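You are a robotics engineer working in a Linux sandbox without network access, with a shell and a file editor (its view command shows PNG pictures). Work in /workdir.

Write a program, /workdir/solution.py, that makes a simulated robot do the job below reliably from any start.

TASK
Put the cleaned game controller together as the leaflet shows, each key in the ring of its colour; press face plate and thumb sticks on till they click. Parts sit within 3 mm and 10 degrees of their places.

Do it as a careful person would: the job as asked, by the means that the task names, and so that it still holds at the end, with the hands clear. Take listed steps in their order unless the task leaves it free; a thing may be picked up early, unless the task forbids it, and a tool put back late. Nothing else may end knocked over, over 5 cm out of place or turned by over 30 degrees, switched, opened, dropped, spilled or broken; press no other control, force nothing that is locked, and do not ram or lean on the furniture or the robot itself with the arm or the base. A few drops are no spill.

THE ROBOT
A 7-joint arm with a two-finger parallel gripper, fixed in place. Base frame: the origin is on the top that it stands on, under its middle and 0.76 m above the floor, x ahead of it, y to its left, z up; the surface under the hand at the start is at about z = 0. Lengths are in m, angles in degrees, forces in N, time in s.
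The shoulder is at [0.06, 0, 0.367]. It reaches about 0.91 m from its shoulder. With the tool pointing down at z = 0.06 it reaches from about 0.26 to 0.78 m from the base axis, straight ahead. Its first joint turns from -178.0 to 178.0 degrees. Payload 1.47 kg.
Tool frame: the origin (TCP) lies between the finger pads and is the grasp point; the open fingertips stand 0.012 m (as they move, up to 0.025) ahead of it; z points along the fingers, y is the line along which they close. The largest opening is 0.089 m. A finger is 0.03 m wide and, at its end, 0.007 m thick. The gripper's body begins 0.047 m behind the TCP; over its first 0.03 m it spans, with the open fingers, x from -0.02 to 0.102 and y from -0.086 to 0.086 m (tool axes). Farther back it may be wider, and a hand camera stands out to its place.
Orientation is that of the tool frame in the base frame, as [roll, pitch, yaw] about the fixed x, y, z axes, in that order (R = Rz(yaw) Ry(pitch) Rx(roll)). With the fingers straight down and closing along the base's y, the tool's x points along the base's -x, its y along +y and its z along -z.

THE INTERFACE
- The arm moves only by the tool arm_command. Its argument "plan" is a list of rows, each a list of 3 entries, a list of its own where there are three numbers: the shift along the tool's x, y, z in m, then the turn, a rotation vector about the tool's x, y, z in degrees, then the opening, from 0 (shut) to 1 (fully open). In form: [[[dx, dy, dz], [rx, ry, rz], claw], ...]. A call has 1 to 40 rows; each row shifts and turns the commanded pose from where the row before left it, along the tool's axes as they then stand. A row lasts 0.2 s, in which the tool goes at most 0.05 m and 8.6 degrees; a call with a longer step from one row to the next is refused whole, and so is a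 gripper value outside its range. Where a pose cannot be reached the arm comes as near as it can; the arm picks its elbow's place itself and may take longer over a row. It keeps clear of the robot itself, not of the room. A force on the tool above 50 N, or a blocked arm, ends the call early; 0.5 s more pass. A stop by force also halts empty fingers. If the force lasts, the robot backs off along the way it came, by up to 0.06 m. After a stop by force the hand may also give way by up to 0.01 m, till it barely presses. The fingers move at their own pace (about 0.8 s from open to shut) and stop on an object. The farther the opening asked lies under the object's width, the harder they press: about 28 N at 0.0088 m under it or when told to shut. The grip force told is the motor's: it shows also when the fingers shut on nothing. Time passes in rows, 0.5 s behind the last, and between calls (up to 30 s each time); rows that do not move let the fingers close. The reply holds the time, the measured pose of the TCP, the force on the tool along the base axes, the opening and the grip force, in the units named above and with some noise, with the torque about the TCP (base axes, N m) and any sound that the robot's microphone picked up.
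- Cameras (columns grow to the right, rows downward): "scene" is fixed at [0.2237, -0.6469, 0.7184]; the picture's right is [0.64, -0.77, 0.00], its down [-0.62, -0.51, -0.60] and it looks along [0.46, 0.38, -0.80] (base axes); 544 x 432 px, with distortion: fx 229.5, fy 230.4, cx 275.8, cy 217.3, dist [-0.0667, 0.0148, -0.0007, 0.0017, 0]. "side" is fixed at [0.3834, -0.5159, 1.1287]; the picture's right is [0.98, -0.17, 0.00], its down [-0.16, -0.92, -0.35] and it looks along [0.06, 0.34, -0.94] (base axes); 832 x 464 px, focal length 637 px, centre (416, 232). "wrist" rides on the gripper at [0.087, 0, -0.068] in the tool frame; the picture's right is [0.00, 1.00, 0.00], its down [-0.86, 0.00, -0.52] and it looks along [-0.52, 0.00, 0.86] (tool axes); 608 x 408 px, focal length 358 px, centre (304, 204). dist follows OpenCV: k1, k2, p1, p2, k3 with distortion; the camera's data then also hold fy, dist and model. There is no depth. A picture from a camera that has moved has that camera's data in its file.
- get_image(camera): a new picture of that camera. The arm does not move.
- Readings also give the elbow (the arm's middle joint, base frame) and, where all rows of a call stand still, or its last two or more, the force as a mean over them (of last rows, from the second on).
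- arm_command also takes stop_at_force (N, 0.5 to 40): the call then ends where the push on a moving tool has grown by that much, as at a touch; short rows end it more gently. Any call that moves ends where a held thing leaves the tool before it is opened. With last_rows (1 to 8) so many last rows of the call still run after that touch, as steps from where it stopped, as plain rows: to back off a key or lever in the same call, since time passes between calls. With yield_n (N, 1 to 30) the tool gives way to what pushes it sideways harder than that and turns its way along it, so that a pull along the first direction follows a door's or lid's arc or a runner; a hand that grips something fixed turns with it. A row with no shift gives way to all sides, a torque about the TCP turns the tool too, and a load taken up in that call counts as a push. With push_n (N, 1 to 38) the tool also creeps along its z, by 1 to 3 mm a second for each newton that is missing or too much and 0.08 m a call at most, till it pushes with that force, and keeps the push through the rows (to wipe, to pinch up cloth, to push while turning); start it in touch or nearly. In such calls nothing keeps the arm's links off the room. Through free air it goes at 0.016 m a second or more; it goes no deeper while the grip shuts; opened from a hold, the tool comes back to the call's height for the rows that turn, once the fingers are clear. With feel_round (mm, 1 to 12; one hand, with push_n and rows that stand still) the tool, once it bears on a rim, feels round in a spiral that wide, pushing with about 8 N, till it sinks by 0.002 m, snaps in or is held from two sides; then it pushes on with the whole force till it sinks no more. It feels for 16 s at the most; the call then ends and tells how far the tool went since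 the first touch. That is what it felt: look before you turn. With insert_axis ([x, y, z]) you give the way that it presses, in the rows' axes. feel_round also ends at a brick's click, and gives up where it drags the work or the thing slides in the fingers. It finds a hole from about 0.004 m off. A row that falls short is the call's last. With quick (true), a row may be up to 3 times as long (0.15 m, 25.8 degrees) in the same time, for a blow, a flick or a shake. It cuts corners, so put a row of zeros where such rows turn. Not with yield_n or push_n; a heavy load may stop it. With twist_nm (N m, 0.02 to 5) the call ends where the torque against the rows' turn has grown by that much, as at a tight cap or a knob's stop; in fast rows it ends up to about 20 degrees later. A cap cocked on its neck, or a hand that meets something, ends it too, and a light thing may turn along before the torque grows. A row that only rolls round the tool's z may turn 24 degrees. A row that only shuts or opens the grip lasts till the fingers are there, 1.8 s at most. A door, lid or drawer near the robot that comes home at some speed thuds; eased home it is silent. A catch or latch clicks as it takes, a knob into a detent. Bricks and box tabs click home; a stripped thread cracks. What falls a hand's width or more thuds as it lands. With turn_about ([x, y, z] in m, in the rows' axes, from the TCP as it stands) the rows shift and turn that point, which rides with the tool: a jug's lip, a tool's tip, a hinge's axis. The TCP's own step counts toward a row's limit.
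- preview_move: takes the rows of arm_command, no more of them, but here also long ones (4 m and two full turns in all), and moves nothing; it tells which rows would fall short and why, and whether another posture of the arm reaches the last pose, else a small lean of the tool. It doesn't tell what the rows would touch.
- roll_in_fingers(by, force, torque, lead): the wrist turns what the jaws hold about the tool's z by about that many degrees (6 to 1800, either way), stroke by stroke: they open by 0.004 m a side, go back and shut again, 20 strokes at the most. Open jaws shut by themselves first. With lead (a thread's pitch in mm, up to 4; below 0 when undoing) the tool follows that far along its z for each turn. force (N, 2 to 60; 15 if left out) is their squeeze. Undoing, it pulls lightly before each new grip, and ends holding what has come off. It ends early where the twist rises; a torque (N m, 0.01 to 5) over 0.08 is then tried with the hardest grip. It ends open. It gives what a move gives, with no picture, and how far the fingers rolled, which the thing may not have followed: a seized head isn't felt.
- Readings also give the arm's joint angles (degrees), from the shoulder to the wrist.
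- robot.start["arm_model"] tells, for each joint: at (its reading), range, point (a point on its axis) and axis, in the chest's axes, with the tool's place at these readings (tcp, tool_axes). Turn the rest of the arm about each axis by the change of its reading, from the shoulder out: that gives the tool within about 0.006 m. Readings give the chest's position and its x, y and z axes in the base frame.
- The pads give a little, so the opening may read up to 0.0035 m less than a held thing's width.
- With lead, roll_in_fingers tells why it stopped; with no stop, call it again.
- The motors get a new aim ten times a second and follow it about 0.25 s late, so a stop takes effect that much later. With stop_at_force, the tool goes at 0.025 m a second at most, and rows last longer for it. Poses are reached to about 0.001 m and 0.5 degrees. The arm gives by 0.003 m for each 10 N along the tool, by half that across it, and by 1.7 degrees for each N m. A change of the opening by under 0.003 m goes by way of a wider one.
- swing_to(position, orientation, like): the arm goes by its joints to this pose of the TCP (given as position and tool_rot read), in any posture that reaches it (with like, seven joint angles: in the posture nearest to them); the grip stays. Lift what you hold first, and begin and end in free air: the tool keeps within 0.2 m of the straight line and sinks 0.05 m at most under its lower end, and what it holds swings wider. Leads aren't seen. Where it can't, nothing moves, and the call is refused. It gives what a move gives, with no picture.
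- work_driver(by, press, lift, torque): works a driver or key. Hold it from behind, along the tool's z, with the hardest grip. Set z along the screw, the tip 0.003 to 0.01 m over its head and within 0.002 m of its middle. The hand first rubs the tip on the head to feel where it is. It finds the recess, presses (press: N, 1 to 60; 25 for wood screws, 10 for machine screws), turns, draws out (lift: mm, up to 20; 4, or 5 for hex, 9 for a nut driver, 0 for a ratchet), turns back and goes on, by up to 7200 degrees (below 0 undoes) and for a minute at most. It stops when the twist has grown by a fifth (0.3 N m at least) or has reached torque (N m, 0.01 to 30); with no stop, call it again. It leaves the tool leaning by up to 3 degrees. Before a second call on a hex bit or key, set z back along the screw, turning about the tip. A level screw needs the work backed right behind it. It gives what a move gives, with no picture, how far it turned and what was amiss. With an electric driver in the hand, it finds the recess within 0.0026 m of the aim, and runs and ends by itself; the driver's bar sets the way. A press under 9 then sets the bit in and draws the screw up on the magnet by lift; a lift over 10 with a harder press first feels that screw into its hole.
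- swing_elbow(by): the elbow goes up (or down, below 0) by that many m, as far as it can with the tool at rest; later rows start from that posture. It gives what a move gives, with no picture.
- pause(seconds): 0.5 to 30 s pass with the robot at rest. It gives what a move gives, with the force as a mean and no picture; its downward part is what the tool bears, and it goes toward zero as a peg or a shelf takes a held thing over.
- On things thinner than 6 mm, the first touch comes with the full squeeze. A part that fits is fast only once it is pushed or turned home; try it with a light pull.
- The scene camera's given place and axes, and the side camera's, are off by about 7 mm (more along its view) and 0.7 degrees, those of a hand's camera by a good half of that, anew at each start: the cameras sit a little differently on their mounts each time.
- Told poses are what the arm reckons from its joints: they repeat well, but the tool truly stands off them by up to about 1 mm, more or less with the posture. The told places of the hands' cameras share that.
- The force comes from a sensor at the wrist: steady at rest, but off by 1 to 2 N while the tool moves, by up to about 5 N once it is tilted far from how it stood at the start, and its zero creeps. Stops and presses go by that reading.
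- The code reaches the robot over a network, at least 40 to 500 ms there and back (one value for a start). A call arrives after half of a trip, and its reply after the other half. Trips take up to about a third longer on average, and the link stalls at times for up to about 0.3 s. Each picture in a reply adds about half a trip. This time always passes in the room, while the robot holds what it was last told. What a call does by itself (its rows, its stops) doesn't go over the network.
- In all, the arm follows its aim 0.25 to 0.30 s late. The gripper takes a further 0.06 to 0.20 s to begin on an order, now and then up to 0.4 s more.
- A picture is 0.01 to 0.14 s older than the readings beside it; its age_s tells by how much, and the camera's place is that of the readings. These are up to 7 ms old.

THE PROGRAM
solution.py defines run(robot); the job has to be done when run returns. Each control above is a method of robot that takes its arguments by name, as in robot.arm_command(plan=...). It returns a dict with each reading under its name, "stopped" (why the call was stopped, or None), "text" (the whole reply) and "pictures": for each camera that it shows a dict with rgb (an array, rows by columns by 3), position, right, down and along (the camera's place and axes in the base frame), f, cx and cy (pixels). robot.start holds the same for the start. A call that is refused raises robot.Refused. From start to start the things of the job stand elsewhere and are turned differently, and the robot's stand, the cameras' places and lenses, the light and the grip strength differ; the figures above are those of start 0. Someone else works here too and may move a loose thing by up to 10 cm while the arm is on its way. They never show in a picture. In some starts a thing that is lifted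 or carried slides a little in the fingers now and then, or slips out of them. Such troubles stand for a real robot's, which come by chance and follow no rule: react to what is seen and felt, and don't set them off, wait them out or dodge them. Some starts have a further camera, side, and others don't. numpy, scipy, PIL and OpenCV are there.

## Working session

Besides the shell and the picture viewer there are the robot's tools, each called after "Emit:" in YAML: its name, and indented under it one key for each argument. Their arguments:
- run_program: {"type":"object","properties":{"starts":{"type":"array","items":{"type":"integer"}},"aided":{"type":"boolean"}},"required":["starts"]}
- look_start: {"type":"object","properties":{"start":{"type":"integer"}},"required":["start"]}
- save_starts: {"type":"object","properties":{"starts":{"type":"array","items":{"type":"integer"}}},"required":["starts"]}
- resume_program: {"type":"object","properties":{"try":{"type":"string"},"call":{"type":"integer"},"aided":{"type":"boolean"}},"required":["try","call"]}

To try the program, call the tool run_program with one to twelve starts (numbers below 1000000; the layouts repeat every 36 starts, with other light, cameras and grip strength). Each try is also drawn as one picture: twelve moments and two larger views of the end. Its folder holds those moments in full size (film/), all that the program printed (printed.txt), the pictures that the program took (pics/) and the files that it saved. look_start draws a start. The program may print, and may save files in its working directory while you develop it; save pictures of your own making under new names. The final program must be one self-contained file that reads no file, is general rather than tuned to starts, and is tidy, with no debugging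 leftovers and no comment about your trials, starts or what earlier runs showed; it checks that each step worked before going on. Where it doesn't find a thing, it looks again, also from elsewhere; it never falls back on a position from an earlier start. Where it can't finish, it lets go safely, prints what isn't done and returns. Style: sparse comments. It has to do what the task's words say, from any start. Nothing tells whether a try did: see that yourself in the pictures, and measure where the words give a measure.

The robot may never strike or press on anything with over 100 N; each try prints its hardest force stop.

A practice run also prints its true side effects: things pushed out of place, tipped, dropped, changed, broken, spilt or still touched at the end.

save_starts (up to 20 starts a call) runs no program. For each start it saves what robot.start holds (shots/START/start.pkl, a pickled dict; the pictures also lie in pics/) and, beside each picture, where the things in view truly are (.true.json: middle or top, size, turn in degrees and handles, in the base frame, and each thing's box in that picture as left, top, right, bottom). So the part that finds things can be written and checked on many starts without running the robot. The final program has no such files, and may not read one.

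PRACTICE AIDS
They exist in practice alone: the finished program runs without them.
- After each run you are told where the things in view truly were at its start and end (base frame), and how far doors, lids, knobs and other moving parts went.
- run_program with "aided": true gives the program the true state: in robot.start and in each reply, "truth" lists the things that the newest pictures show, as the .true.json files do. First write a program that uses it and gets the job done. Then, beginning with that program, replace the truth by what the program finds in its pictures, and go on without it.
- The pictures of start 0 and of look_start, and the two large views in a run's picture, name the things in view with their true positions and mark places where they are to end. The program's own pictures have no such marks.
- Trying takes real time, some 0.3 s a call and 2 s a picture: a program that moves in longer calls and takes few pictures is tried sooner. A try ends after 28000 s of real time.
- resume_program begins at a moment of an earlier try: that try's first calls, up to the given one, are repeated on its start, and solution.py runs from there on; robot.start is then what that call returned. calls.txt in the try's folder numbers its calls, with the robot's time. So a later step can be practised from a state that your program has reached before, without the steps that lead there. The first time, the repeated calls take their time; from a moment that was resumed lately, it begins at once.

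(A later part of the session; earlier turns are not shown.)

```bash
cd /workdir && ls && ls runs | tail -5 && wc -l src/*.py dev/dbg.py && cat src/a_core.py
```

```text
build.sh
dev
pics
runs
shots
solution.py
src
start0
015_start0
016_start0
017_start0
018_start0
019_start0
  292 src/a_core.py
  191 src/b_vision.py
  143 src/c_things.py
  226 src/d_parts.py
   55 src/e_holds.py
  426 src/f_job.py
   31 dev/dbg.py
 1364 total
"""Assembles the game controller: battery, motors, cross key, push keys, face plate, thumb sticks.

Lengths are in mm and angles in degrees; poses are 4x4 matrices.
"""
import copy
import functools
import itertools

import cv2
import numpy as np
from scipy.ndimage import gaussian_filter1d
from scipy.optimize import least_squares
from scipy.spatial import cKDTree
from scipy.spatial.transform import Rotation


class Trouble(Exception):
    """A step did not work and may be tried again."""


# ---------------------------------------------------------------- geometry

UP = np.array([0.0, 0.0, 1.0])


def pose(shift=(0, 0, 0), turn=(0, 0, 0)):
    T = np.eye(4)
    T[:3, :3] = Rotation.from_rotvec(np.asarray(turn, float), degrees=True).as_matrix()
    T[:3, 3] = shift
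    return T


def inv(T):
    out = np.eye(4)
    out[:3, :3] = T[:3, :3].T
    out[:3, 3] = -T[:3, :3].T @ T[:3, 3]
    return out


def apply(T, points):
    return np.asarray(points, float) @ T[:3, :3].T + T[:3, 3]


def turn_of(T):
    return Rotation.from_matrix(T[:3, :3]).as_rotvec(degrees=True)


def nudged(T, shift=(0, 0, 0), turn=(0, 0, 0)):
    """T turned about its own origin and shifted, both along the base axes."""
    out = pose(T[:3, 3] + shift, turn)
    out[:3, :3] = out[:3, :3] @ T[:3, :3]
    return out


def offset(A, B):
    """The shift and turn that nudge A onto B."""
    return np.r_[B[:3, 3] - A[:3, 3], turn_of(B @ inv(A))]


def norm(v):
    return np.linalg.norm(v, axis=-1)


def unit(v):
    return v / np.maximum(norm(v), 1e-9)[..., None]


def bearing(v):
    return np.degrees(np.arctan2(v[1], v[0]))


def toward(angle):
    return np.array([np.cos(np.radians(angle)), np.sin(np.radians(angle)), 0.0])


def wrap(angle, period=360):
    return (angle + period / 2) % period - period / 2


def lean_of(T):
    return np.degrees(np.arccos(np.clip(T[2, 2], -1, 1)))


def circle(radius, centre=(0, 0), n=24):
    a = np.arange(n) * 2 * np.pi / n
    return radius * np.c_[np.cos(a), np.sin(a)] + centre


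def rectangle(a, b, centre=(0, 0)):
    return np.array([(a, -b), (a, b), (-a, b), (-a, -b)], float) + centre


def plus(a, b, centre=(0, 0)):
    arm = np.array([(a, -b), (a, b), (b, b)], float)
    quarter = np.array([[0, 1], [-1, 0]])
    return np.vstack([arm @ np.linalg.matrix_power(quarter, k) for k in range(4)]) + centre


def level(outline, z):
    return np.c_[outline, np.full(len(outline), float(z))]


def prism(outline, z0, z1):
    return np.vstack([level(outline, z0), level(outline, z1)])


def corners(boxes):
    """The corners of a box, or of several, each given by its limits along x, y and z."""
    return np.asarray(boxes, float)[..., list(itertools.product((0, 1), (2, 3), (4, 5)))].reshape(-1, 3)


def along(loop, spacing, seen=None):
    """Points spread evenly along a closed polyline, or along its image `seen`, and its direction at each."""
    seen = loop if seen is None else seen
    side, lengths = np.roll(loop, -1, 0) - loop, norm(np.roll(seen, -1, 0) - seen)
    ends = np.cumsum(lengths)
    n = max(4, int(round(ends[-1] / spacing)))
    s = (np.arange(n) + 0.5) * ends[-1] / n
    k = np.searchsorted(ends, s)
    return loop[k] + side[k] * (1 - (ends[k] - s) / lengths[k])[:, None], unit(side[k])


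def skin(outline, z0, z1, spacing):
    """Points over the sides and the top of an upright prism."""
    rim, contour = np.vstack([outline, along(outline, spacing)[0]]), np.float32(outline)
    grid = itertools.product(*(np.arange(a, b, spacing) for a, b in zip(outline.min(0), outline.max(0))))
    top = np.array([p for p in grid if cv2.pointPolygonTest(contour, p, False) > 0]).reshape(-1, 2)
    return np.vstack([level(top, z1)] + [level(rim, z) for z in np.linspace(z0, z1, int((z1 - z0) / spacing) + 2)])


# ---------------------------------------------------------------- the arm

SHOULDER = np.array([60.0, 0.0, 367.0])
FULL_OPEN = 88.8
CAMERA_MOUNT = pose((87, 0, -68)) @ pose(turn=(0, 0, 90)) @ pose(turn=(-31.1, 0, 0))
OVERHEAD = 31.1  # the tool's tilt at which its camera looks straight down
LINK_RADIUS = 50.0
LEVERS = np.array([8, 8, 7, 7, 4, 4, 2.0])  # about how far the hand goes for a degree of each joint


def tool_pose(position, heading, tilt=0.0):
    """Fingers down, camera facing `heading`; a positive tilt leans the hand that way too."""
    return pose(position, (0, 0, heading)) @ pose(turn=(0, 180 + tilt, 0))


def heading_of(T):
    return bearing(T[:3, 1]) - 90


def azimuth(T):
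    return bearing(T[:3, 3] - SHOULDER)


def line(A, B, step=35.0):
    d = offset(A, B)
    n = int(max(norm(d[:3]) / step, norm(d[3:]) / 7.5)) + 1
    return [nudged(A, d[:3] * k / n, d[3:] * k / n) for k in range(1, n + 1)]


def tip_reach(opening):
    """How far the fingertips stand ahead of the TCP."""
    return np.interp(opening, [0, 15, 27, 40, 53, 62, 71, 80, 88.8],
                     [24.8, 25.3, 25.1, 24.1, 22.3, 20.6, 18.5, 15.7, 12.2])


def finger_boxes(opening):
    w, tip = opening / 2, tip_reach(opening)
    right = [(-16, 16, w, w + 7, tip - 18, tip), (-16, 16, w, w + 13, tip - 50, tip - 18),
             (-14, 14, w, w + 24, tip - 66, tip - 46)]
    return right + [(a, b, -d, -c, e, f) for a, b, c, d, e, f in right]


def hand_boxes(opening):
    links = 62 + 0.28 * opening
    return np.array(finger_boxes(opening) + [
        (-14, 14, -links, links, -100, -42), (-24, 24, -52, 52, -85, -47), (-38, 38, -55, 55, -150, -85),
        (-60, -30, -24, 24, -128, -83), (30, 90, -8, 8, -130, -85), (73, 113, -16, 16, -102, -58),
        (-46, 46, -62, 62, -180, -150), (-48, 48, -48, 48, -295, -180)])


class Chain:
    """The arm's kinematics; each method takes or gives one posture a row."""

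    def __init__(self, start):
        model, chest = start["arm_model"], np.array(start["chest position"]) * 1000
        self.at, self.limits = np.array(model["at"]), np.array(model["range"])
        self.points, self.axes = np.array(model["point"]) * 1000 + chest, unit(np.array(model["axis"]))
        self.tool = pose(np.array(model["tcp"]) * 1000 + chest)
        self.tool[:3, :3] = Rotation.from_matrix(np.array(model["tool_axes"]).T).as_matrix()

    def place(self, joints):
        """The tool's poses, and a point on each joint's axis with its direction."""
        n = len(joints)
        turns = (self.axes * (joints - self.at)[..., None]).reshape(-1, 3)
        turns = Rotation.from_rotvec(turns, degrees=True).as_matrix().reshape(n, 7, 3, 3)
        T, points, axes = np.tile(np.eye(4), (n, 1, 1)), np.empty((n, 7, 3)), np.empty((n, 7, 3))
        for k, (point, axis) in enumerate(zip(self.points, self.axes)):
            points[:, k], axes[:, k] = T[:, :3, :3] @ point + T[:, :3, 3], T[:, :3, :3] @ axis
            T[:, :3, :3] = T[:, :3, :3] @ turns[:, k]
            T[:, :3, 3] = points[:, k] - T[:, :3, :3] @ point
        return T @ self.tool, points, axes

    def links(self, joints):
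        """Centres of balls that cover the elbow, the forearm and the wrist."""
        _, points, axes = self.place(joints)
        elbow, wrist, hinge, forearm = points[:, 3], points[:, 5], axes[:, 3], axes[:, 4]
        return np.stack([elbow + 15 * hinge, elbow - 75 * hinge, wrist - 230 * forearm - 60 * hinge,
                         wrist - 230 * forearm, wrist - 120 * forearm, wrist + 20 * axes[:, 5],
                         wrist - 45 * axes[:, 5], points[:, 6] - 97 * axes[:, 6]], 1)

    def postures(self, goal):
        """Postures that put the tool at the goal, for a range of settings of the last joint."""
        twist = np.r_[-24:25:4, 30:131:10, -130:-29:10]
        out = bearing(apply(goal, (0, 0, -247)) - SHOULDER)
        joints = np.array([out, 25, 0, 140, 0, 25, 180 + out - heading_of(goal)]) \
            + np.outer(twist, (-0.5, 0, 0.4, 0, -0.7, 0, 1))
        for _ in range(16):
            T, points, axes = self.place(joints)
            turn = Rotation.from_matrix(goal[:3, :3] @ T[:, :3, :3].transpose(0, 2, 1)).as_rotvec(degrees=True)
            error = np.c_[goal[:3, 3] - T[:, :3, 3], 4 * turn]
            J = np.dstack([np.radians(np.cross(axes, T[:, None, :3, 3] - points)), 4 * axes])[:, :6]
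            step = np.linalg.solve(J @ J.transpose(0, 2, 1) + 0.002 * np.eye(6), J @ error[..., None])[..., 0]
            joints[:, :6] += step / np.maximum(1, np.abs(step).max(1, keepdims=True) / 25)
        joints = wrap(joints[norm(error) < 0.2])
        flipped = np.abs(joints[:, 2]) > 90
        joints[flipped] = wrap(joints[flipped] * (1, -1, 1, 1, 1, 1, 1) + (180, 0, 180, 0, 0, 0, 0))
        inside = (joints > self.limits[:, 0] + 5) & (joints < self.limits[:, 1] - 5)
        folded = (np.abs(joints[:, 2]) > 55) & (joints[:, 3] > 160)
        return joints[inside.all(1) & ~folded & (joints[:, 3] > 45) & (joints[:, 5] < 115)]


class Arm:
    def __init__(self, robot):
        self.robot, self.chain, self.clicks = robot, Chain(robot.start), 0
        self.read(robot.start)
        self.asked = self.opening

    def read(self, reply):
        self.reply = reply
        self.tool = pose(np.array(reply["position"]) * 1000)
        self.tool[:3, :3] = Rotation.from_euler("xyz", reply["tool_rot"], degrees=True).as_matrix()
        self.opening = reply["width"] * 1000
        self.joints = np.array(reply["joint angles"])
        self.clicks += any(sound in str(reply.get("heard")) for sound in ("snap", "click"))
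        return reply

    def swing(self, joints):
        """Goes by the joints, in legs short enough to stay on the straight way between the postures."""
        first, legs = self.joints, int(np.abs(joints - self.joints)[:6].max() / 45) + 1
        for like in np.linspace(first, joints, legs + 1)[1:]:
            T = self.chain.place(like[None])[0][0]
            angles = Rotation.from_matrix(T[:3, :3]).as_euler("xyz", degrees=True)
            reply = self.read(self.robot.swing_to(position=(T[:3, 3] / 1000).tolist(), orientation=angles.tolist(),
                                                  like=like.tolist()))
            if reply["stopped"]:
                raise Trouble(reply["stopped"])

    def rows(self, poses):
        claw = float(np.clip(self.asked / FULL_OPEN, 0, 1))
        steps = [inv(A) @ B for A, B in zip([self.tool] + poses, poses)]
        return [[(S[:3, 3] / 1000).tolist(), turn_of(S).tolist(), claw] for S in steps]

    def follow(self, poses, **guards):
        """Moves through the poses; tells whether a guard ended the move at a touch."""
        rows = self.rows(poses)
        for k in range(0, len(rows), 40):
            reply = self.read(self.robot.arm_command(plan=rows[k:k + 40], **guards))
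            stopped = reply["stopped"]
            if stopped and guards and "as was asked" in stopped:
                return True
            if stopped:
                raise Trouble(stopped)
            if "out of reach" in reply["text"] and norm(offset(self.tool, poses[:k + 40][-1])[:3]) > 4:
                raise Trouble("a pose is out of reach")
        return False

    def push(self, force, poses):
        """Moves through the poses while it pushes down with the force."""
        down = (-self.tool[2, :3]).tolist()
        stopped = self.read(self.robot.arm_command(plan=self.rows(poses), push_n=force, insert_axis=down))["stopped"]
        if stopped and "left the tool" in stopped:
            raise Trouble(stopped)

    def straight(self, goal, step=35.0, **guards):
        return self.follow(line(self.tool, goal, step), **guards)

    def shift(self, by, step=35.0, **guards):
        return self.straight(nudged(self.tool, by), step, **guards)

    def grip(self, opening):
        self.asked = opening
        self.follow([self.tool] * 3)
```

```bash
cd /workdir && cat src/b_vision.py src/c_things.py
```

```text
# ---------------------------------------------------------------- pictures and edge fitting

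def sample(image, pixels, border=0):
    pixels = np.asarray(pixels, np.float32)
    return cv2.remap(image, pixels[..., 0], pixels[..., 1], cv2.INTER_LINEAR, borderValue=border)


def edge_field(rgb):
    """The directions of a picture's edges as doubled angles; weak edges and soft shadows count less."""
    fine, soft = (np.gradient(cv2.GaussianBlur(np.log(rgb + 30), (0, 0), blur), axis=(0, 1)) for blur in (0.9, 2.5))
    sharp = (np.hypot(*map(norm, fine)) - np.hypot(*map(norm, soft))).clip(0)[..., None] ** 2
    dy, dx = fine
    field = unit(np.dstack([(dx * dx - dy * dy).sum(2), (2 * dx * dy).sum(2)])) * sharp / (sharp + 0.016 ** 2)
    return cv2.GaussianBlur(np.float32(field), (0, 0), 0.6)


class Picture:
    """A wrist picture with the tool pose at which it was taken."""

    def __init__(self, data, tool, opening, mount):
        self.rgb = np.asarray(data["rgb"], np.float32)
        self.f, self.centre = data["f"], np.array([data["cx"], data["cy"]])
        self.tool, self.opening = tool, opening
        self.field, self.contrast = edge_field(self.rgb), None
        self.use_mount(mount)

    def use_mount(self, mount):
        self.camera = self.tool @ mount
        self.to_camera = inv(self.camera)
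        self.eye = self.camera[:3, 3]
        self.fingers = self.mask([apply(self.tool, corners(b)) for b in finger_boxes(self.opening)], 2)

    def project(self, points):
        p = apply(self.to_camera, points)
        return self.centre + self.f * p[..., :2] / np.maximum(p[..., 2:], 5.0)

    def normals(self, points, tangents):
        return unit((self.project(points + 0.1 * tangents) - self.project(points))[:, ::-1] * (-1, 1))

    def on_level(self, pixel, z):
        ray = (pixel - self.centre) / self.f @ self.camera[:3, :2].T + self.camera[:3, 2]
        return self.eye + ray * (z - self.eye[2]) / np.minimum(ray[..., 2:], -0.01)

    def mask(self, pieces, grow=0):
        """The pixels covered by convex pieces."""
        out = np.zeros(self.rgb.shape[:2], np.uint8)
        for piece in pieces:
            ahead = piece[apply(self.to_camera, piece)[:, 2] > 20]
            if len(ahead) > 2:
                cv2.fillConvexPoly(out, cv2.convexHull(np.round(self.project(ahead) * 8).astype(np.int32)), 1, shift=3)
        return cv2.dilate(out, np.ones((2 * grow + 1,) * 2, np.uint8)) > 0

    def shows(self, pixels, hidden=None):
        hidden = self.fingers if hidden is None else hidden | self.fingers
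        h, w = hidden.shape
        u, v = np.round(pixels).astype(int).T
        inside = (u > 3) & (u < w - 4) & (v > 3) & (v < h - 4)
        return inside & ~hidden[v.clip(0, h - 1), u.clip(0, w - 1)]

    def profiles(self, pixels, normals, steps):
        at = (pixels[:, None] + steps[:, None] * normals[:, None]).astype(np.float32)
        return cv2.remap(self.rgb, at[..., 0], at[..., 1], cv2.INTER_CUBIC, borderMode=cv2.BORDER_REPLICATE)


def find_edges(shape, picture, pixels, normals, reach):
    """Distance along each normal to the best edge within reach, and that edge's strength."""
    steps = np.arange(-reach - 2, reach + 2.01, 0.25)
    slope = shape.slope(picture.profiles(pixels, normals, steps))
    peak = (slope >= np.roll(slope, 1, 1)) & (slope >= np.roll(slope, -1, 1)) & (np.abs(steps) <= reach)
    score = np.where(peak, slope * np.exp(-0.5 * (steps / reach) ** 2), 0)
    row, i = np.arange(len(pixels)), score.argmax(1).clip(1, len(steps) - 2)
    a, b, c = slope[row, i - 1], slope[row, i], slope[row, i + 1]
    return steps[i] + 0.125 * ((a - c) / np.minimum(a - 2 * b + c, -1e-6)).clip(-1, 1), score[row, i]


def fit(shape, start, pictures, spread, reaches=(4, 3, 2, 1.5, 1.5), hide=(), axes=np.eye(3)):
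    """Moves a shape from its start pose onto the edges in the pictures.

    `spread` says how far it may shift and turn along `axes`, `hide` lists pieces that may cover it.
    Gives the pose and the share of the shape's edges that were found there.
    """
    T, share = start, 0.0
    basis = np.kron(np.eye(2), axes)
    prior = basis @ np.diag(1 / np.square(np.asarray(spread, float))) @ basis.T
    hidden = [p.mask(hide, 2) for p in pictures]
    for reach in reaches:
        slopes, gaps, found = [], [], []
        for picture, covered in zip(pictures, hidden):
            points, normals = shape.edges(T, picture)
            seen = picture.shows(picture.project(points), covered)
            if seen.sum() < 4:
                continue
            points, normals = points[seen], normals[seen]
            pixels = picture.project(points)
            gap, strength = find_edges(shape, picture, pixels, normals, reach)
            rate = np.stack([((picture.project(points + 0.1 * e) - pixels) * normals).sum(1) * 10
                             for e in np.eye(3)], 1)
            slopes.append(np.c_[rate, np.radians(np.cross(points - T[:3, 3], rate))])
            gaps.append(gap)
            found.append(strength > 1)
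        if sum(map(len, gaps)) < 12:
            return T, 0.0
        J, gap, found = np.vstack(slopes), np.concatenate(gaps), np.concatenate(found)
        drift, step = offset(start, T), np.zeros(6)
        for scale in np.geomspace(reach, 0.15 * reach, 6):
            weight = found / (1 + ((gap - J @ step) / scale) ** 2) / (0.5 * reach) ** 2
            step = np.linalg.solve(J.T @ (J * weight[:, None]) + prior, J.T @ (gap * weight) - prior @ drift)
        T = nudged(T, step[:3], step[3:])
        share = np.mean(found & (np.abs(gap - J @ step) < 0.6))
    return T, share


class Face:
    """The bright top of the shell or the plate, given as loops with the bright side on their left."""

    def __init__(self, loops, spacing=2.0):
        self.points, self.tangents = (np.vstack(x) for x in zip(*(along(loop, spacing) for loop in loops)))

    def edges(self, T, picture):
        points = apply(T, self.points)
        return points, picture.normals(points, self.tangents @ T[:3, :3].T)

    @staticmethod
    def slope(colours):
        return -gaussian_filter1d(colours.max(2), 2, axis=1, order=1) / 0.7


def find_drawing(picture, drawing, z):
    """The likeliest poses of a flat coloured drawing (2 mm a pixel) that lies at height z."""
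    def tone(rgb):
        logs = np.log(rgb + 8)
        grey = logs.mean(2)
        return np.dstack([logs - grey[..., None], 0.3 * (grey - cv2.GaussianBlur(grey, (0, 0), 8))])

    middle = picture.on_level(picture.centre, z)
    grid = (np.arange(340) - 170) * 2.0
    pixels = picture.project(middle + np.dstack(np.meshgrid(grid, grid) + (np.zeros((340, 340)),)))
    top_view = tone(sample(cv2.GaussianBlur(picture.rgb, (0, 0), 0.8), pixels, (90, 90, 90)))
    drawing, half = tone(drawing), (len(drawing) - 1) / 2
    peaks = []
    for yaw in range(0, 360, 4):
        turned = cv2.warpAffine(drawing, cv2.getRotationMatrix2D((half, half), -yaw, 1), drawing.shape[:2],
                                borderMode=cv2.BORDER_REPLICATE)
        _, match, _, at = cv2.minMaxLoc(cv2.matchTemplate(top_view, turned, cv2.TM_CCOEFF_NORMED))
        peaks.append((match, yaw, *at))
    return [pose(middle + (2 * (u + half - 170), 2 * (v + half - 170), 0), (0, 0, yaw))
            for _, yaw, u, v in sorted(peaks, reverse=True)[:12]]


def best_fit(shape, starts, *how):
    """The best of the fits from several starts; a good one ends the search."""
    best = starts[0], 0.0
    for start in starts:
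        best = max(best, fit(shape, start, *how), key=lambda found: found[1])
        if best[1] > 0.8:
            break
    return best


def find_mat(pictures):
    """The rough pose of the blue mat from pictures with told camera places, and how much of it shows."""
    grid = np.dstack(np.meshgrid(np.arange(-200, 1000, 5.0), np.arange(-750, 750, 5.0), 6.0))
    blue = np.zeros(grid.shape[:2], np.float32)
    for data in pictures:
        p = (grid - np.array(data["position"]) * 1000) @ np.array([data["right"], data["down"], data["along"]]).T
        ray = (p[..., :2] / np.maximum(p[..., 2:], 1)).clip(-2, 2)
        k1, k2 = data.get("dist", (0, 0))[:2]
        square = norm(ray)[..., None] ** 2
        pixels = (data["cx"], data["cy"]) + data["f"] * ray * (1 + k1 * square + k2 * square ** 2)
        logs = np.log(sample(cv2.GaussianBlur(np.float32(data["rgb"]), (0, 0), 1), pixels) + 8)
        blue = np.maximum(blue, ((logs[..., 2] - logs[..., 0] - 0.3) / 0.25).clip(0, 1))
    best = []
    for yaw in range(0, 180, 2):
        stencil = np.zeros((141, 141), np.float32)
        for grow, value in ((35, -2), (0, 1)):
            outline = apply(pose(turn=(0, 0, yaw)), level(rectangle(270 + grow, 110 + grow), 0))[:, :2]
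            cv2.fillPoly(stencil, [np.round(outline / 5 + 70).astype(np.int32)], value)
        _, match, _, at = cv2.minMaxLoc(cv2.filter2D(blue, -1, stencil, borderType=cv2.BORDER_CONSTANT))
        best.append((match / np.sum(stencil > 0), yaw, *at))
    match, yaw, u, v = max(best)
    facing_robot = grid[v, u] @ toward(yaw + 90) > 0
    return pose(grid[v, u], (0, 0, yaw if facing_robot else yaw - 180)), match


def draw(patches):
    image = np.full((360, 360, 3), (55, 85, 120), np.uint8)
    for outline, colour in patches:
        cv2.fillPoly(image, [np.round(outline * 2 + 179.5).astype(np.int32)], colour)
    return cv2.resize(image, (90, 90), interpolation=cv2.INTER_AREA).astype(np.float32)


# ---------------------------------------------------------------- the controller
# The shell's frame: origin under its middle, x toward the push keys, y away from the grips.

HALF_OUTLINE = np.array([
    (0, -15.6), (19.7, -15.6), (28.1, -16.8), (33.6, -20.3), (39.2, -27.3), (43.1, -32.8), (48.6, -41.3),
    (53.0, -45.8), (58.4, -47.8), (64.7, -48.3), (70.0, -46.7), (73.8, -43.2), (76.9, -37.5), (78.8, -30.0),
    (79.4, -20.3), (79.3, -14.1), (78.8, -3.7), (77.6, 8.5), (76.5, 16.9), (74.8, 26.0), (71.9, 34.0),
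    (67.6, 40.5), (62.4, 45.2), (55.9, 48.0), (48.1, 47.9), (39.8, 46.0), (30.0, 44.0), (20.1, 43.1),
    (9.7, 42.3), (0, 42.1)])
OUTLINE = np.vstack([HALF_OUTLINE, HALF_OUTLINE[-2:0:-1] * (-1, 1)])
RIM_POINTS, RIM_TANGENTS = along(OUTLINE, 3.0)
INNER_RIM = RIM_POINTS + 2.75 * RIM_TANGENTS[:, ::-1] * (-1, 1)
RINGS = [(36.5, 19.15), (63.5, 19.15), (50.0, 32.65), (50.0, 5.65)]
POSTS = [(-19.0, -0.85), (19.0, -0.85)]
WELLS = [(-62.0, -28.9), (62.0, -28.9)]
BAY, CROSS = (0.0, 25.0), (-50.0, 19.15)
MAT_TOP, BOARD, RIM, PLATE_THICK = 6.0, 12.0, 18.0, 9.0

SHELL = Face([level(OUTLINE, RIM), level(INNER_RIM[::-1], RIM),
              level(plus(15.8, 7.0, CROSS), 17.6), level(plus(13.95, 5.1, CROSS)[::-1], 17.6)]
             + [level(circle(7.7, c), 17.7) for c in RINGS] + [level(circle(5.65, c)[::-1], 17.7) for c in RINGS]
             + [level(rectangle(7.1, 7.1, c), 17.4) for c in POSTS])
SHELL_SOLID = np.vstack([skin(OUTLINE, 0, BOARD, 3)] + [skin(circle(2, c, 8), 17, 31, 2) for c in POSTS]
                        + [SHELL.points, SHELL.points - 3 * UP])
PLATE_HOLES = [circle(6.5, c) for c in RINGS + POSTS] + [plus(14.55, 5.73, CROSS)]
PLATE_FACE = Face([level(loop, PLATE_THICK / 2) for loop in [OUTLINE] + [hole[::-1] for hole in PLATE_HOLES]])
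SHELL_DRAWING = draw([(OUTLINE, (165, 165, 165)), (INNER_RIM, (45, 95, 55))]
                     + [(rectangle(7, 7, c), (165, 165, 165)) for c in POSTS]
                     + [(rectangle(18, 10, BAY), (100, 100, 100))] + [(circle(8.5, c), (90, 90, 90)) for c in WELLS])
PLATE_DRAWING = draw([(OUTLINE, (165, 165, 165))] + [(hole, (30, 45, 65)) for hole in PLATE_HOLES])


# ---------------------------------------------------------------- the bench
# Its frame is the shell's as that lies in its jig, with the origin on the mat.

MAT = rectangle(270, 110, (0, 6))
SHELF_FRONT, SHELF_UNDERSIDE, WALL_RAIL = -18.0, 694.0, 285.0
BENCH_FRONT = -350.0
RACK, RACK_TOP = rectangle(71, 11.5, (182, -58.7)), 5.0
RACK_HOLES = np.array([(x, -58.7) for x in (125, 163, 201, 239)])
PEGS = [skin(circle(1.5, c, 4), 0, 10, 3) for c in ((135, 66), (185, 66))]
JIG = [skin(rectangle(*size), 0, 10, 3) for size in
       ((5, 22.5, (-85, -10.5)), (5, 22.5, (85, -10.5)), (15, 5.5, (0, 49)), (20, 5, (0, -21)))]
FURNISHINGS = [points - MAT_TOP * UP for points in (
    np.vstack([[(x, -35 + 0.57 * z, z) for x in np.arange(285, 700, 12) for z in np.linspace(0, 265, 28)],  # leaflet
               [(285, y, z) for z in np.linspace(0, 265, 28) for y in np.arange(-35 + 0.57 * z, 160, 10)]]),
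    skin(rectangle(90, 62, (-5, 241)), 0, 147, 15),  # jug
    skin(circle(38, (-165, 181)), 0, 12, 12), skin(circle(18, (-165, 181)), 0, 90, 12),  # funnel
    skin(circle(45, (-235, 281)), 0, 185, 15), skin(circle(135, (-400, 221)), 0, 100, 20),  # soap, bowl
    skin(rectangle(85, 100, (245, 236)), 0, 21, 10))]  # scale
ROBOT_BASE = [skin(rectangle(142, 172, (0, 30)), 68, 100, 12), skin(circle(70, (60, 0)), 100, 420, 20),
              skin(circle(135), 0, 68, 20), skin(circle(32, (-85, 174)), 100, 900, 25)]


def ground_at(bench, points):
    """The height of the bench top, the mat or the rack under each point."""
    p = apply(inv(bench), points)[..., :2]
    on_mat, on_rack = (((p > box[3]) & (p < box[1])).all(-1) for box in (MAT, RACK))
    in_hole = norm(p[..., None, :] - RACK_HOLES).min(-1) < 6.5
    return bench[2, 3] + MAT_TOP * (on_mat - 1) + RACK_TOP * (on_rack & ~in_hole)


class Room:
    """Obstacles as points, each with the margin that the hand keeps from it, and a height to stay above."""

    def __init__(self, bench, things, floor=0.0):
        self.bench, self.floor = bench, floor
        groups = [(apply(bench, np.vstack(FURNISHINGS)), 7), (np.vstack(ROBOT_BASE), 10),
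                  (apply(bench, np.vstack(PEGS + JIG + [skin(RACK, 0, RACK_TOP, 3), level(along(MAT, 3)[0], 0)])), 1), *things]
        self.points = np.vstack([g for g, _ in groups]).T.copy()
        self.margins = np.concatenate([np.full(len(g), m) for g, m in groups])
        self.large = cKDTree(np.vstack([g for g, _ in groups[:2]]))

    def clearance(self, tool, opening, load=()):
        """The room round the hand, and round the boxes that bound its load."""
        boxes = np.vstack([hand_boxes(opening), *load])
        ends = apply(tool, corners(boxes))
        ground = ends[:, 2] - ground_at(self.bench, ends).clip(self.floor)
        least = min(20.0, ground.min(), WALL_RAIL + 40 - apply(inv(self.bench), ends)[:, 1].max())
        near = ((self.points > ends.min(0)[:, None] - 30) & (self.points < ends.max(0)[:, None] + 30)).all(0)
        p, margins = tool[:3, :3].T @ (self.points[:, near] - tool[:3, 3:]), self.margins[near]
        for box in boxes[..., None] if near.any() else ():
            least = min(least, (np.maximum(box[0::2] - p, p - box[1::2]).max(0) - margins).min())
        return least

    def headroom(self, links):
        """The room round the arm's links, for each posture."""
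        p = apply(inv(self.bench), links)
        beyond = (SHELF_FRONT, SHELF_UNDERSIDE) - p[..., 1:]
        shelf = norm(beyond.clip(0)) + beyond.max(-1).clip(None, 0)
        return np.min([shelf, WALL_RAIL - p[..., 1], self.large.query(links)[0]], axis=(0, 2)) - LINK_RADIUS


def strain(joints):
    """How twisted or near its limits a posture is."""
    size = np.abs(joints)
    return (size - (0, 0, 0, 168, 0, 0, 160)).clip(0) @ (0, 0, 0.3, 2, 0.1, 0, 0.5) + (size[..., 4] - 70).clip(0)


def postures_for(arm, goal, room):
    """Postures at the goal that keep the links clear, the easiest first."""
    joints = arm.chain.postures(goal)
    if not len(joints):
        return joints
    headroom = room.headroom(arm.chain.links(joints))
    order = np.argsort(strain(joints) + 2 * (45 - headroom).clip(0))
    return joints[order[headroom[order] > 20]]


def route(arm, goal, room, load=()):
    """Postures to pass through on a clear way to the goal posture, or None."""
    nodes = [arm.joints, goal]
    opening = max(arm.opening, arm.asked)
    ends = arm.chain.place(np.array(nodes))[0]
    hand_needs = min(7.0, *(room.clearance(T, opening, load) - 0.5 for T in ends))
    links_need = min(20.0, room.headroom(arm.chain.links(np.array(nodes))).min() - 2)

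    @functools.cache
    def clear(a, b):
        way = np.linspace(nodes[a], nodes[b], int(np.abs((nodes[b] - nodes[a]) * LEVERS).max() / 14) + 3)
        return (room.headroom(arm.chain.links(way)).min() >= links_need
                and all(room.clearance(T, opening, load) >= hand_needs for T in arm.chain.place(way)[0]))

    def length(path):
        return sum(60 + norm((nodes[b] - nodes[a]) * LEVERS) for a, b in zip(path, path[1:]))

    if clear(0, 1):
        return [goal]
    front = bearing(apply(room.bench, (60, -150, 0)) - SHOULDER)
    for T in ends:
        stops = [nudged(T, rise * UP) for rise in (20, 50, 110)]
        for angle, z in itertools.product((front, azimuth(T)), (max(T[2, 3], 90), 210)):
            stops.append(tool_pose(SHOULDER * (1, 1, 0) + 350 * toward(angle) + z * UP,
                                   heading_of(T) + angle - azimuth(T)))
        nodes += [joints for stop in stops for joints in postures_for(arm, stop, room)[:1]]
    nodes += [np.r_[max(nodes[k][0] - away, -170), nodes[k][1:]] for k in (0, 1) for away in (30, 60)]
    paths = [(0, *via, 1) for n in (1, 2, 3) for via in itertools.permutations(range(2, len(nodes)), n)]
    for path in sorted(paths, key=length):
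        if all(clear(*sorted(leg)) for leg in zip(path, path[1:])):
            return [nodes[k] for k in path[1:]]
    return None
```

```bash
cd /workdir && cat src/d_parts.py src/e_holds.py
```

```text
# ---------------------------------------------------------------- the loose parts

def lathe(*profile):
    return np.vstack([level(circle(radius), z) for radius, z in profile])


def block(a, b, height):
    return np.vstack([level(rectangle(a - 1.2, b - 1.2), 0), prism(rectangle(a, b), 1.2, height)])


class Kind:
    """A sort of part: convex pieces, with the origin moved to their middle.

    `tint` is its colour as log(red / green) and log(blue / green), `period` the turn after which it looks the same
    (0 if round), and `rests` the ways it can lie, each a roll about its axis and then a tilt, upright first.
    A grip is the pose of the patch between the pads, its half sizes along x and z, and the part's width there.
    """

    def __init__(self, name, pieces, tint, contrast, period, rests, grips, top=None):
        self.name, self.tint, self.contrast, self.period = name, np.array(tint), contrast, period
        self.half = max(p[:, 2].max() for p in pieces) / 2
        self.pieces = [p - self.half * UP for p in pieces]
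        self.points = np.vstack(self.pieces)
        self.radius = norm(self.points).max()
        self.solid = np.vstack([skin(cv2.convexHull(np.float32(p[:, :2]))[:, 0], p[:, 2].min(), p[:, 2].max(), 3)
                                for p in self.pieces])
        self.top = None if top is None else along(level(top, self.half), 1.0)
        self.rests = [pose(turn=(0, tilt, 0)) @ pose(turn=(0, 0, roll)) for roll, tilt in rests]
        self.rests = [self.grounded(T) for T in self.rests]
        self.grips = [(nudged(patch, -self.half * UP), *sizes) for patch, *sizes in grips]
        self.likes = [pose(turn=(0, 0, turn)) for turn in range(0, 360, period or 15)]

    def grounded(self, T):
        return nudged(T, -apply(T, self.points)[:, 2].min() * UP)

    def headings(self, rest, step):
        return np.arange(0, 360 if abs(rest[2, 2]) < 0.9 else self.period or 1, step)

    def edges(self, T, picture):
        """Points of the outline and of the top's rim, with their normals in the picture."""
        pieces = [apply(T, p) for p in self.pieces]
        hulls = [p[cv2.convexHull(np.float32(picture.project(p)), returnPoints=False)[:, 0]] for p in pieces]
        spacing = 0.7 * picture.f / norm(T[:3, 3] - picture.eye)
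        loops = [along(hull, spacing, picture.project(hull)) for hull in hulls]
        if len(hulls) == 2:
            for k, other in enumerate(picture.project(hull) for hull in hulls[::-1]):
                outward = unit(np.roll(other, -1, 0) - other)[:, ::-1] * (1, -1)
                free = ((picture.project(loops[k][0])[:, None] - other) * outward).sum(2).max(1) > -0.05
                loops[k] = loops[k][0][free], loops[k][1][free]
        if self.top and T[:3, 2] @ (picture.eye - apply(T, self.half * UP)) > 0:
            loops.append((apply(T, self.top[0]), self.top[1] @ T[:3, :3].T))
        points, tangents = (np.vstack(x) for x in zip(*loops))
        return points, picture.normals(points, tangents)

    @staticmethod
    def slope(colours):
        return norm(gaussian_filter1d(colours, 2, axis=1, order=1)) / 0.7

    def off_colour(self, tint):
        """How far colours are from this kind's, which glare may pale."""
        palest = 1 if norm(self.tint) < 0.3 else 0.9 if self.tint[1] > 0 else 0.45
        depth = np.clip(tint @ self.tint / norm(self.tint) ** 2, palest, 1.5)
        return norm(tint - depth[..., None] * self.tint)


class Plate(Kind):
    """The face plate, which is told by its top alone."""

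    edges, slope = PLATE_FACE.edges, staticmethod(Face.slope)


KEYS = [Kind(f"{colour} key", [lathe((4.2, 0), (5.4, 1.2), (5.4, 17.4), (3.6, 19.8), (1.0, 20.5))], tint, contrast, 0,
             [(0, 0), (0, 90)], [(pose(9.3 * UP), 0, 8.1, 10.8), (pose(10.25 * UP, (90, 0, 0)), 1, 1, 20.5)])
        for colour, tint, contrast in (("blue", (-0.36, 0.5), 0.28), ("red", (0.86, -0.09), 0.5),
                                       ("yellow", (0.17, -1.07), 0.5), ("green", (-0.64, -0.53), 0.5))]
BATTERY = Kind("battery", [block(17.9, 9.9, 13)], (0.41, -0.84), 0.45, 180, [(0, 0), (90, 90)],
               [(pose(7.1 * UP, 90 * UP), 9.9, 5.9, 35.8), (pose(7.1 * UP), 17.9, 5.9, 19.8)], rectangle(17.9, 9.9))
MOTOR = Kind("motor", [lathe((6.8, 0), (8, 1.2), (8, 11.8), (6.9, 13))], (-0.03, 0), 0.13, 0, [(0, 0), (0, 90)],
             [(pose(6.5 * UP), 0, 5.3, 16), (pose(6.5 * UP, (90, 0, 0)), 4.8, 4.8, 13)], circle(6.9))
CROSS_KEY = Kind("cross key", [block(13.2, 4.45, 20), block(4.45, 13.2, 20)], (-0.04, 0.1), 0.24, 90,
                 [(0, 0), (0, 90), (45, 90)],
                 [(pose(10.6 * UP), 4.45, 9.4, 26.4), (pose(10.6 * UP, 45 * UP), 6.2, 9.4, 25)], plus(13.2, 4.45))
STICK = Kind("thumb stick", [lathe((4.55, 0), (4.55, 17)), lathe((9.4, 17), (9.4, 24.2), (8.8, 24.9))], (-0.04, 0.1),
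             0.24, 0, [(0, 0), (0, 74.5), (0, 90), (0, 180)], [(pose(20.6 * UP), 0, 3.6, 18.8)])
PLATE = Plate("face plate", [prism(OUTLINE, 0, PLATE_THICK)], (0, 0), 0, 360, [(0, 0)],
              [(pose((0, 13.5, 4.5), turn * UP), 12, 4.5, 58.2) for turn in (0, 180)])
PLATE.solid = skin(OUTLINE, -PLATE.half, PLATE.half, 3)
KINDS = [*KEYS, BATTERY, MOTOR, CROSS_KEY, STICK]


class Part:
    def __init__(self, kind, T, share):
        self.kind, self.pose, self.share, self.sure = kind, T, share, False
        self.centre = T[:3, 3]
        self.pieces = [apply(T, p) for p in kind.pieces]


def tint_of(rgb, white):
    logs = np.log(rgb + 8) - np.log(white + 8)
    return logs[..., ::2] - logs[..., 1:2]


def standing_out(picture, bench, covers):
    """How much each pixel differs from the bare rack, mat or bench top; nothing where these are covered."""
    size = picture.f / picture.eye[2]
    smooth = cv2.GaussianBlur(picture.rgb, (0, 0), 0.7 * size)
    rack, mat = (picture.mask([apply(bench, skin(*box, 30))]) for box in ((RACK, 0, RACK_TOP), (MAT, -MAT_TOP, 0)))
    holes = picture.mask([apply(bench, level(circle(6, c), RACK_TOP)) for c in RACK_HOLES])
    ground = picture.on_level(np.dstack(np.indices(mat.shape)[::-1]), 0)
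    searched = ~picture.fingers & ~picture.mask(covers, 2) & (apply(inv(bench), ground)[..., 1] > BENCH_FRONT)
    contrast = np.ones(mat.shape)
    for surface in (rack & ~holes, mat & (holes | ~rack), ~mat):
        if (surface & searched).any():
            alone = np.where((surface & searched)[..., None], smooth, np.median(smooth[surface & searched], 0))
            around = np.float32(cv2.medianBlur(np.uint8(alone), 2 * int(32 * size) + 1))
            shade = np.abs(np.log((smooth[..., 1] + 8) / (around[..., 1] + 8)))
            differs = norm(tint_of(smooth, around)) + 0.3 * shade.clip(0, 0.5)
            contrast = np.where(cv2.dilate(np.uint8(surface), np.ones((5, 5))), np.minimum(contrast, differs), contrast)
    return contrast * searched


def spots(picture, contrast):
    """The middles of the patches that stand out and have edges on several sides."""
    size = picture.f / picture.eye[2]
    contrast = cv2.morphologyEx(np.float32(contrast), cv2.MORPH_OPEN, np.ones((int(4 * size),) * 2))
    contrast = cv2.GaussianBlur(contrast, (0, 0), 3 * size)
    edged = cv2.GaussianBlur(norm(picture.field), (0, 0), 7 * size) - norm(cv2.GaussianBlur(picture.field, (0, 0), 7 * size))
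    peaks = (contrast == cv2.dilate(contrast, np.ones((int(12 * size),) * 2))) & (contrast > 0.06) & (edged > 0.05)
    return np.argwhere(peaks)[:, ::-1]


def doubled(normals):
    return np.c_[normals[:, 0] ** 2 - normals[:, 1] ** 2, 2 * normals.prod(1)]


def guesses(kind, picture, pixel, floor, white):
    """For each rest of a kind, the pose near a pixel that best matches the picture's edges and colours."""
    cell = picture.f / norm(picture.on_level(pixel, floor) - picture.eye)
    reach, half = int(10 + 0.5 * kind.radius), int(1.4 * kind.radius)
    steps = np.arange(-half - reach, half + reach + 1) * cell
    patch = sample(cv2.blur(picture.rgb, (int(cell / 2) * 2 + 1,) * 2), np.dstack(np.meshgrid(steps, steps)) + pixel)
    scene = np.float32(np.dstack([edge_field(patch), np.exp(-(kind.off_colour(tint_of(patch, white)) / 0.17) ** 2)]))
    for rest in kind.rests:
        z, best = floor + rest[2, 3], []
        for heading in kind.headings(rest, 10 if rest is kind.rests[0] else 15):
            T = nudged(rest, picture.on_level(pixel, z) - rest[:3, 3], (0, 0, heading))
            points, normals = kind.edges(T, picture)
            cells = np.round((picture.project(points) - pixel) / cell + half).astype(np.int32).clip(0, 2 * half)
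            inside = cv2.fillConvexPoly(np.zeros((2 * half + 1,) * 2, np.float32), cv2.convexHull(cells), 1)
            stencil = inside[..., None] * np.float32([0, 0, 0.5]) / inside.sum()
            np.add.at(stencil[..., :2], (cells[:, 1], cells[:, 0]), doubled(normals) / len(cells))
            _, match, _, at = cv2.minMaxLoc(cv2.matchTemplate(scene, stencil, cv2.TM_CCORR))
            middle = picture.on_level(pixel + (np.array(at) - reach) * cell, z)
            best.append((match, kind, rest, nudged(T, middle - T[:3, 3])))
        yield max(best, key=lambda b: b[0])


def support(kind, T, pictures):
    """How well the pictures' edges bear out a part's outline, up to 1."""
    votes = []
    for picture in pictures:
        points, normals = kind.edges(T, picture)
        pixels = picture.project(points)
        seen = picture.shows(pixels)
        if seen.mean() > 0.4:
            votes += list((sample(picture.field, pixels[None, seen])[0] * doubled(normals[seen])).sum(1))
    return np.mean(votes or [0])


def likeness(kind, T, pictures, white):
    """How well the pictures bear out a part's outline and colour, up to 1."""
    insides = [picture.mask([apply(T, 0.9 * p) for p in kind.pieces]) & (picture.contrast > 0) for picture in pictures]
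    colours = np.vstack([picture.rgb[inside] for picture, inside in zip(pictures, insides)])
    if len(colours) < 30 or kind.off_colour(np.median(tint_of(colours, white), 0)) > 0.21:
        return 0.0
    contrast = np.median(np.concatenate([picture.contrast[inside] for picture, inside in zip(pictures, insides)]))
    return support(kind, T, pictures) * min(1, contrast / kind.contrast) ** 2


def footings(kind, rest, T, eye, pictures, bench):
    """Fits a part seen from the eye at T: on each level near it, and leaning from one level to the other."""
    ring = level(circle(15, n=12), 0)
    levels = ground_at(bench, T[:3, 3] + ring)
    doubt = 0.06 * (rest is not kind.rests[0])

    def at(floor):
        return nudged(T, (T[:3, 3] - eye) * (floor + rest[2, 3] - T[2, 3]) / (T[2, 3] - eye[2]))

    for floor in np.unique(levels):
        fitted = fit(kind, at(floor), pictures, (3, 3, 0.4, 0.2, 0.2, 10))[0]
        if ground_at(bench, fitted[:3, 3] + ring / 6).max() == floor:
            yield fitted, doubt
    if np.ptp(levels):
        uphill = unit((levels - levels.mean()) @ ring)
        fitted = fit(kind, nudged(at(levels.min() + 3), turn=16 * np.cross(uphill, UP)), pictures, (3, 3, 2, 6, 6, 10))[0]
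        if abs(lean_of(fitted) - lean_of(rest)) > 6:
            yield fitted, doubt + 0.04


def recognise(pictures, bench, white, covers, wanted=lambda point: True):
    """The parts that the pictures show, the surest first."""
    found, tried = [], []
    for picture in pictures:
        picture.contrast = standing_out(picture, bench, covers)
    for picture in pictures:
        smooth = cv2.blur(picture.rgb, (5, 5))
        for pixel in spots(picture, picture.contrast):
            point, tint = picture.on_level(pixel, 14), tint_of(smooth[pixel[1], pixel[0]], white)
            options = [guess for kind in KINDS if wanted(point) and kind.off_colour(tint) < 0.28
                       for guess in guesses(kind, picture, pixel, ground_at(bench, point), white)]
            for match, kind, rest, T in options:
                if match < 0.45 or any(r is rest and norm(offset(U, T)[:3]) < 1.5 for r, U in tried) \
                        or likeness(kind, T, [picture], white) < 0.15:
                    continue
                tried.append((rest, T))
                found += [Part(kind, fitted, likeness(kind, fitted, pictures, white) - doubt)
                          for fitted, doubt in footings(kind, rest, T, picture.eye, pictures, bench)]
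    parts, taken = [], False
    for part in sorted((p for p in found if p.share > 0.25), key=lambda p: -p.share):
        area = np.array([picture.mask(part.pieces) for picture in pictures])
        if (area & taken).sum() < 0.4 * area.sum():
            parts.append(part)
            taken = taken | area
    return parts


# ---------------------------------------------------------------- choosing a hold

PICK_GAP, RELEASE_GAP = 10.0, 5.0  # how much wider than the part the fingers open
ASIDES = (0, 2, -2, 6, -6, 10.5, -10.5)  # where along the pads it may sit


class Hold:
    """A way to hold a part: `tool` is the tool's pose in the part's frame, `doubt` how little of it the pads cover."""

    def __init__(self, grip, pitch, aside, deep):
        patch, across, high, self.width = grip
        tip = tip_reach(self.width)
        self.tool = patch @ tool_pose((0, 0, 0), 0, pitch) @ pose((-aside, 0, deep - tip))
        x, z = np.meshgrid(np.linspace(-across, across, 9), np.linspace(-high, high, 33))
        x, _, z = apply(inv(self.tool) @ patch, np.c_[x.ravel(), np.zeros(x.size), z.ravel()]).T
        covered = (np.abs(x) < 13.5) & (z < tip - 1.7) & (z > tip - 24)
        span = np.ptp(x[covered]) / 4 + np.ptp(z[covered]) if covered.any() else 0
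        self.doubt = 60 / span + 0.15 * abs(aside) + 0.05 * abs(pitch) if span > 2 else np.inf


def choose_hold(arm, part, goals, pitches, pick_room, goal_room):
    """The best hold that takes a part to one of the goals, each a pose and its cost.

    Gives the hold and the part's poses, turned to suit the hold, at both ends; None if no hold is clear at both.
    """
    strains = {}

    def cost_at(T, room, openings):
        tilt, roll = np.degrees(np.arctan2(T[2, 0], -T[2, 2])), 60 * abs(T[2, 1])
        if not -37 < tilt < 67 or roll > 23 or any(room.clearance(nudged(T, -UP), gap) < 0 for gap in openings):
            return np.inf
        place = tuple(np.round(np.r_[T[:3, 3] / 40, T[:3, 1:3].ravel() * 8]))
        if place not in strains:
            strains[place] = min(strain(postures_for(arm, T, room)[:1]), default=np.inf)
        spare = min(room.clearance(nudged(T, 4 * UP), opening) for opening in openings)
        return 1.5 * max(0, 4 - spare) ** 2 + strains[place] / 3 + 0.2 * roll

    def best_end(hold, options, room, gap, limit):
        best = limit, None
        for (T, cost), like in itertools.product(options, part.kind.likes):
            if cost < best[0]:
                cost += cost_at(T @ like @ hold.tool, room, (hold.width + gap, hold.width))
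                best = (cost, T @ like) if cost < best[0] else best
        return best

    holds = [Hold(*way) for way in itertools.product(part.kind.grips, pitches, ASIDES, np.arange(-3.0, 13))]
    least, plan = 1000.0, None
    for hold in sorted(holds, key=lambda hold: hold.doubt):
        cost, source = best_end(hold, [(part.pose, hold.doubt)], pick_room, PICK_GAP, least)
        extra, goal = best_end(hold, goals, goal_room, RELEASE_GAP, least - cost)
        if source is not None and goal is not None:
            least, plan = cost + extra, (hold, source, goal)
    return plan
```

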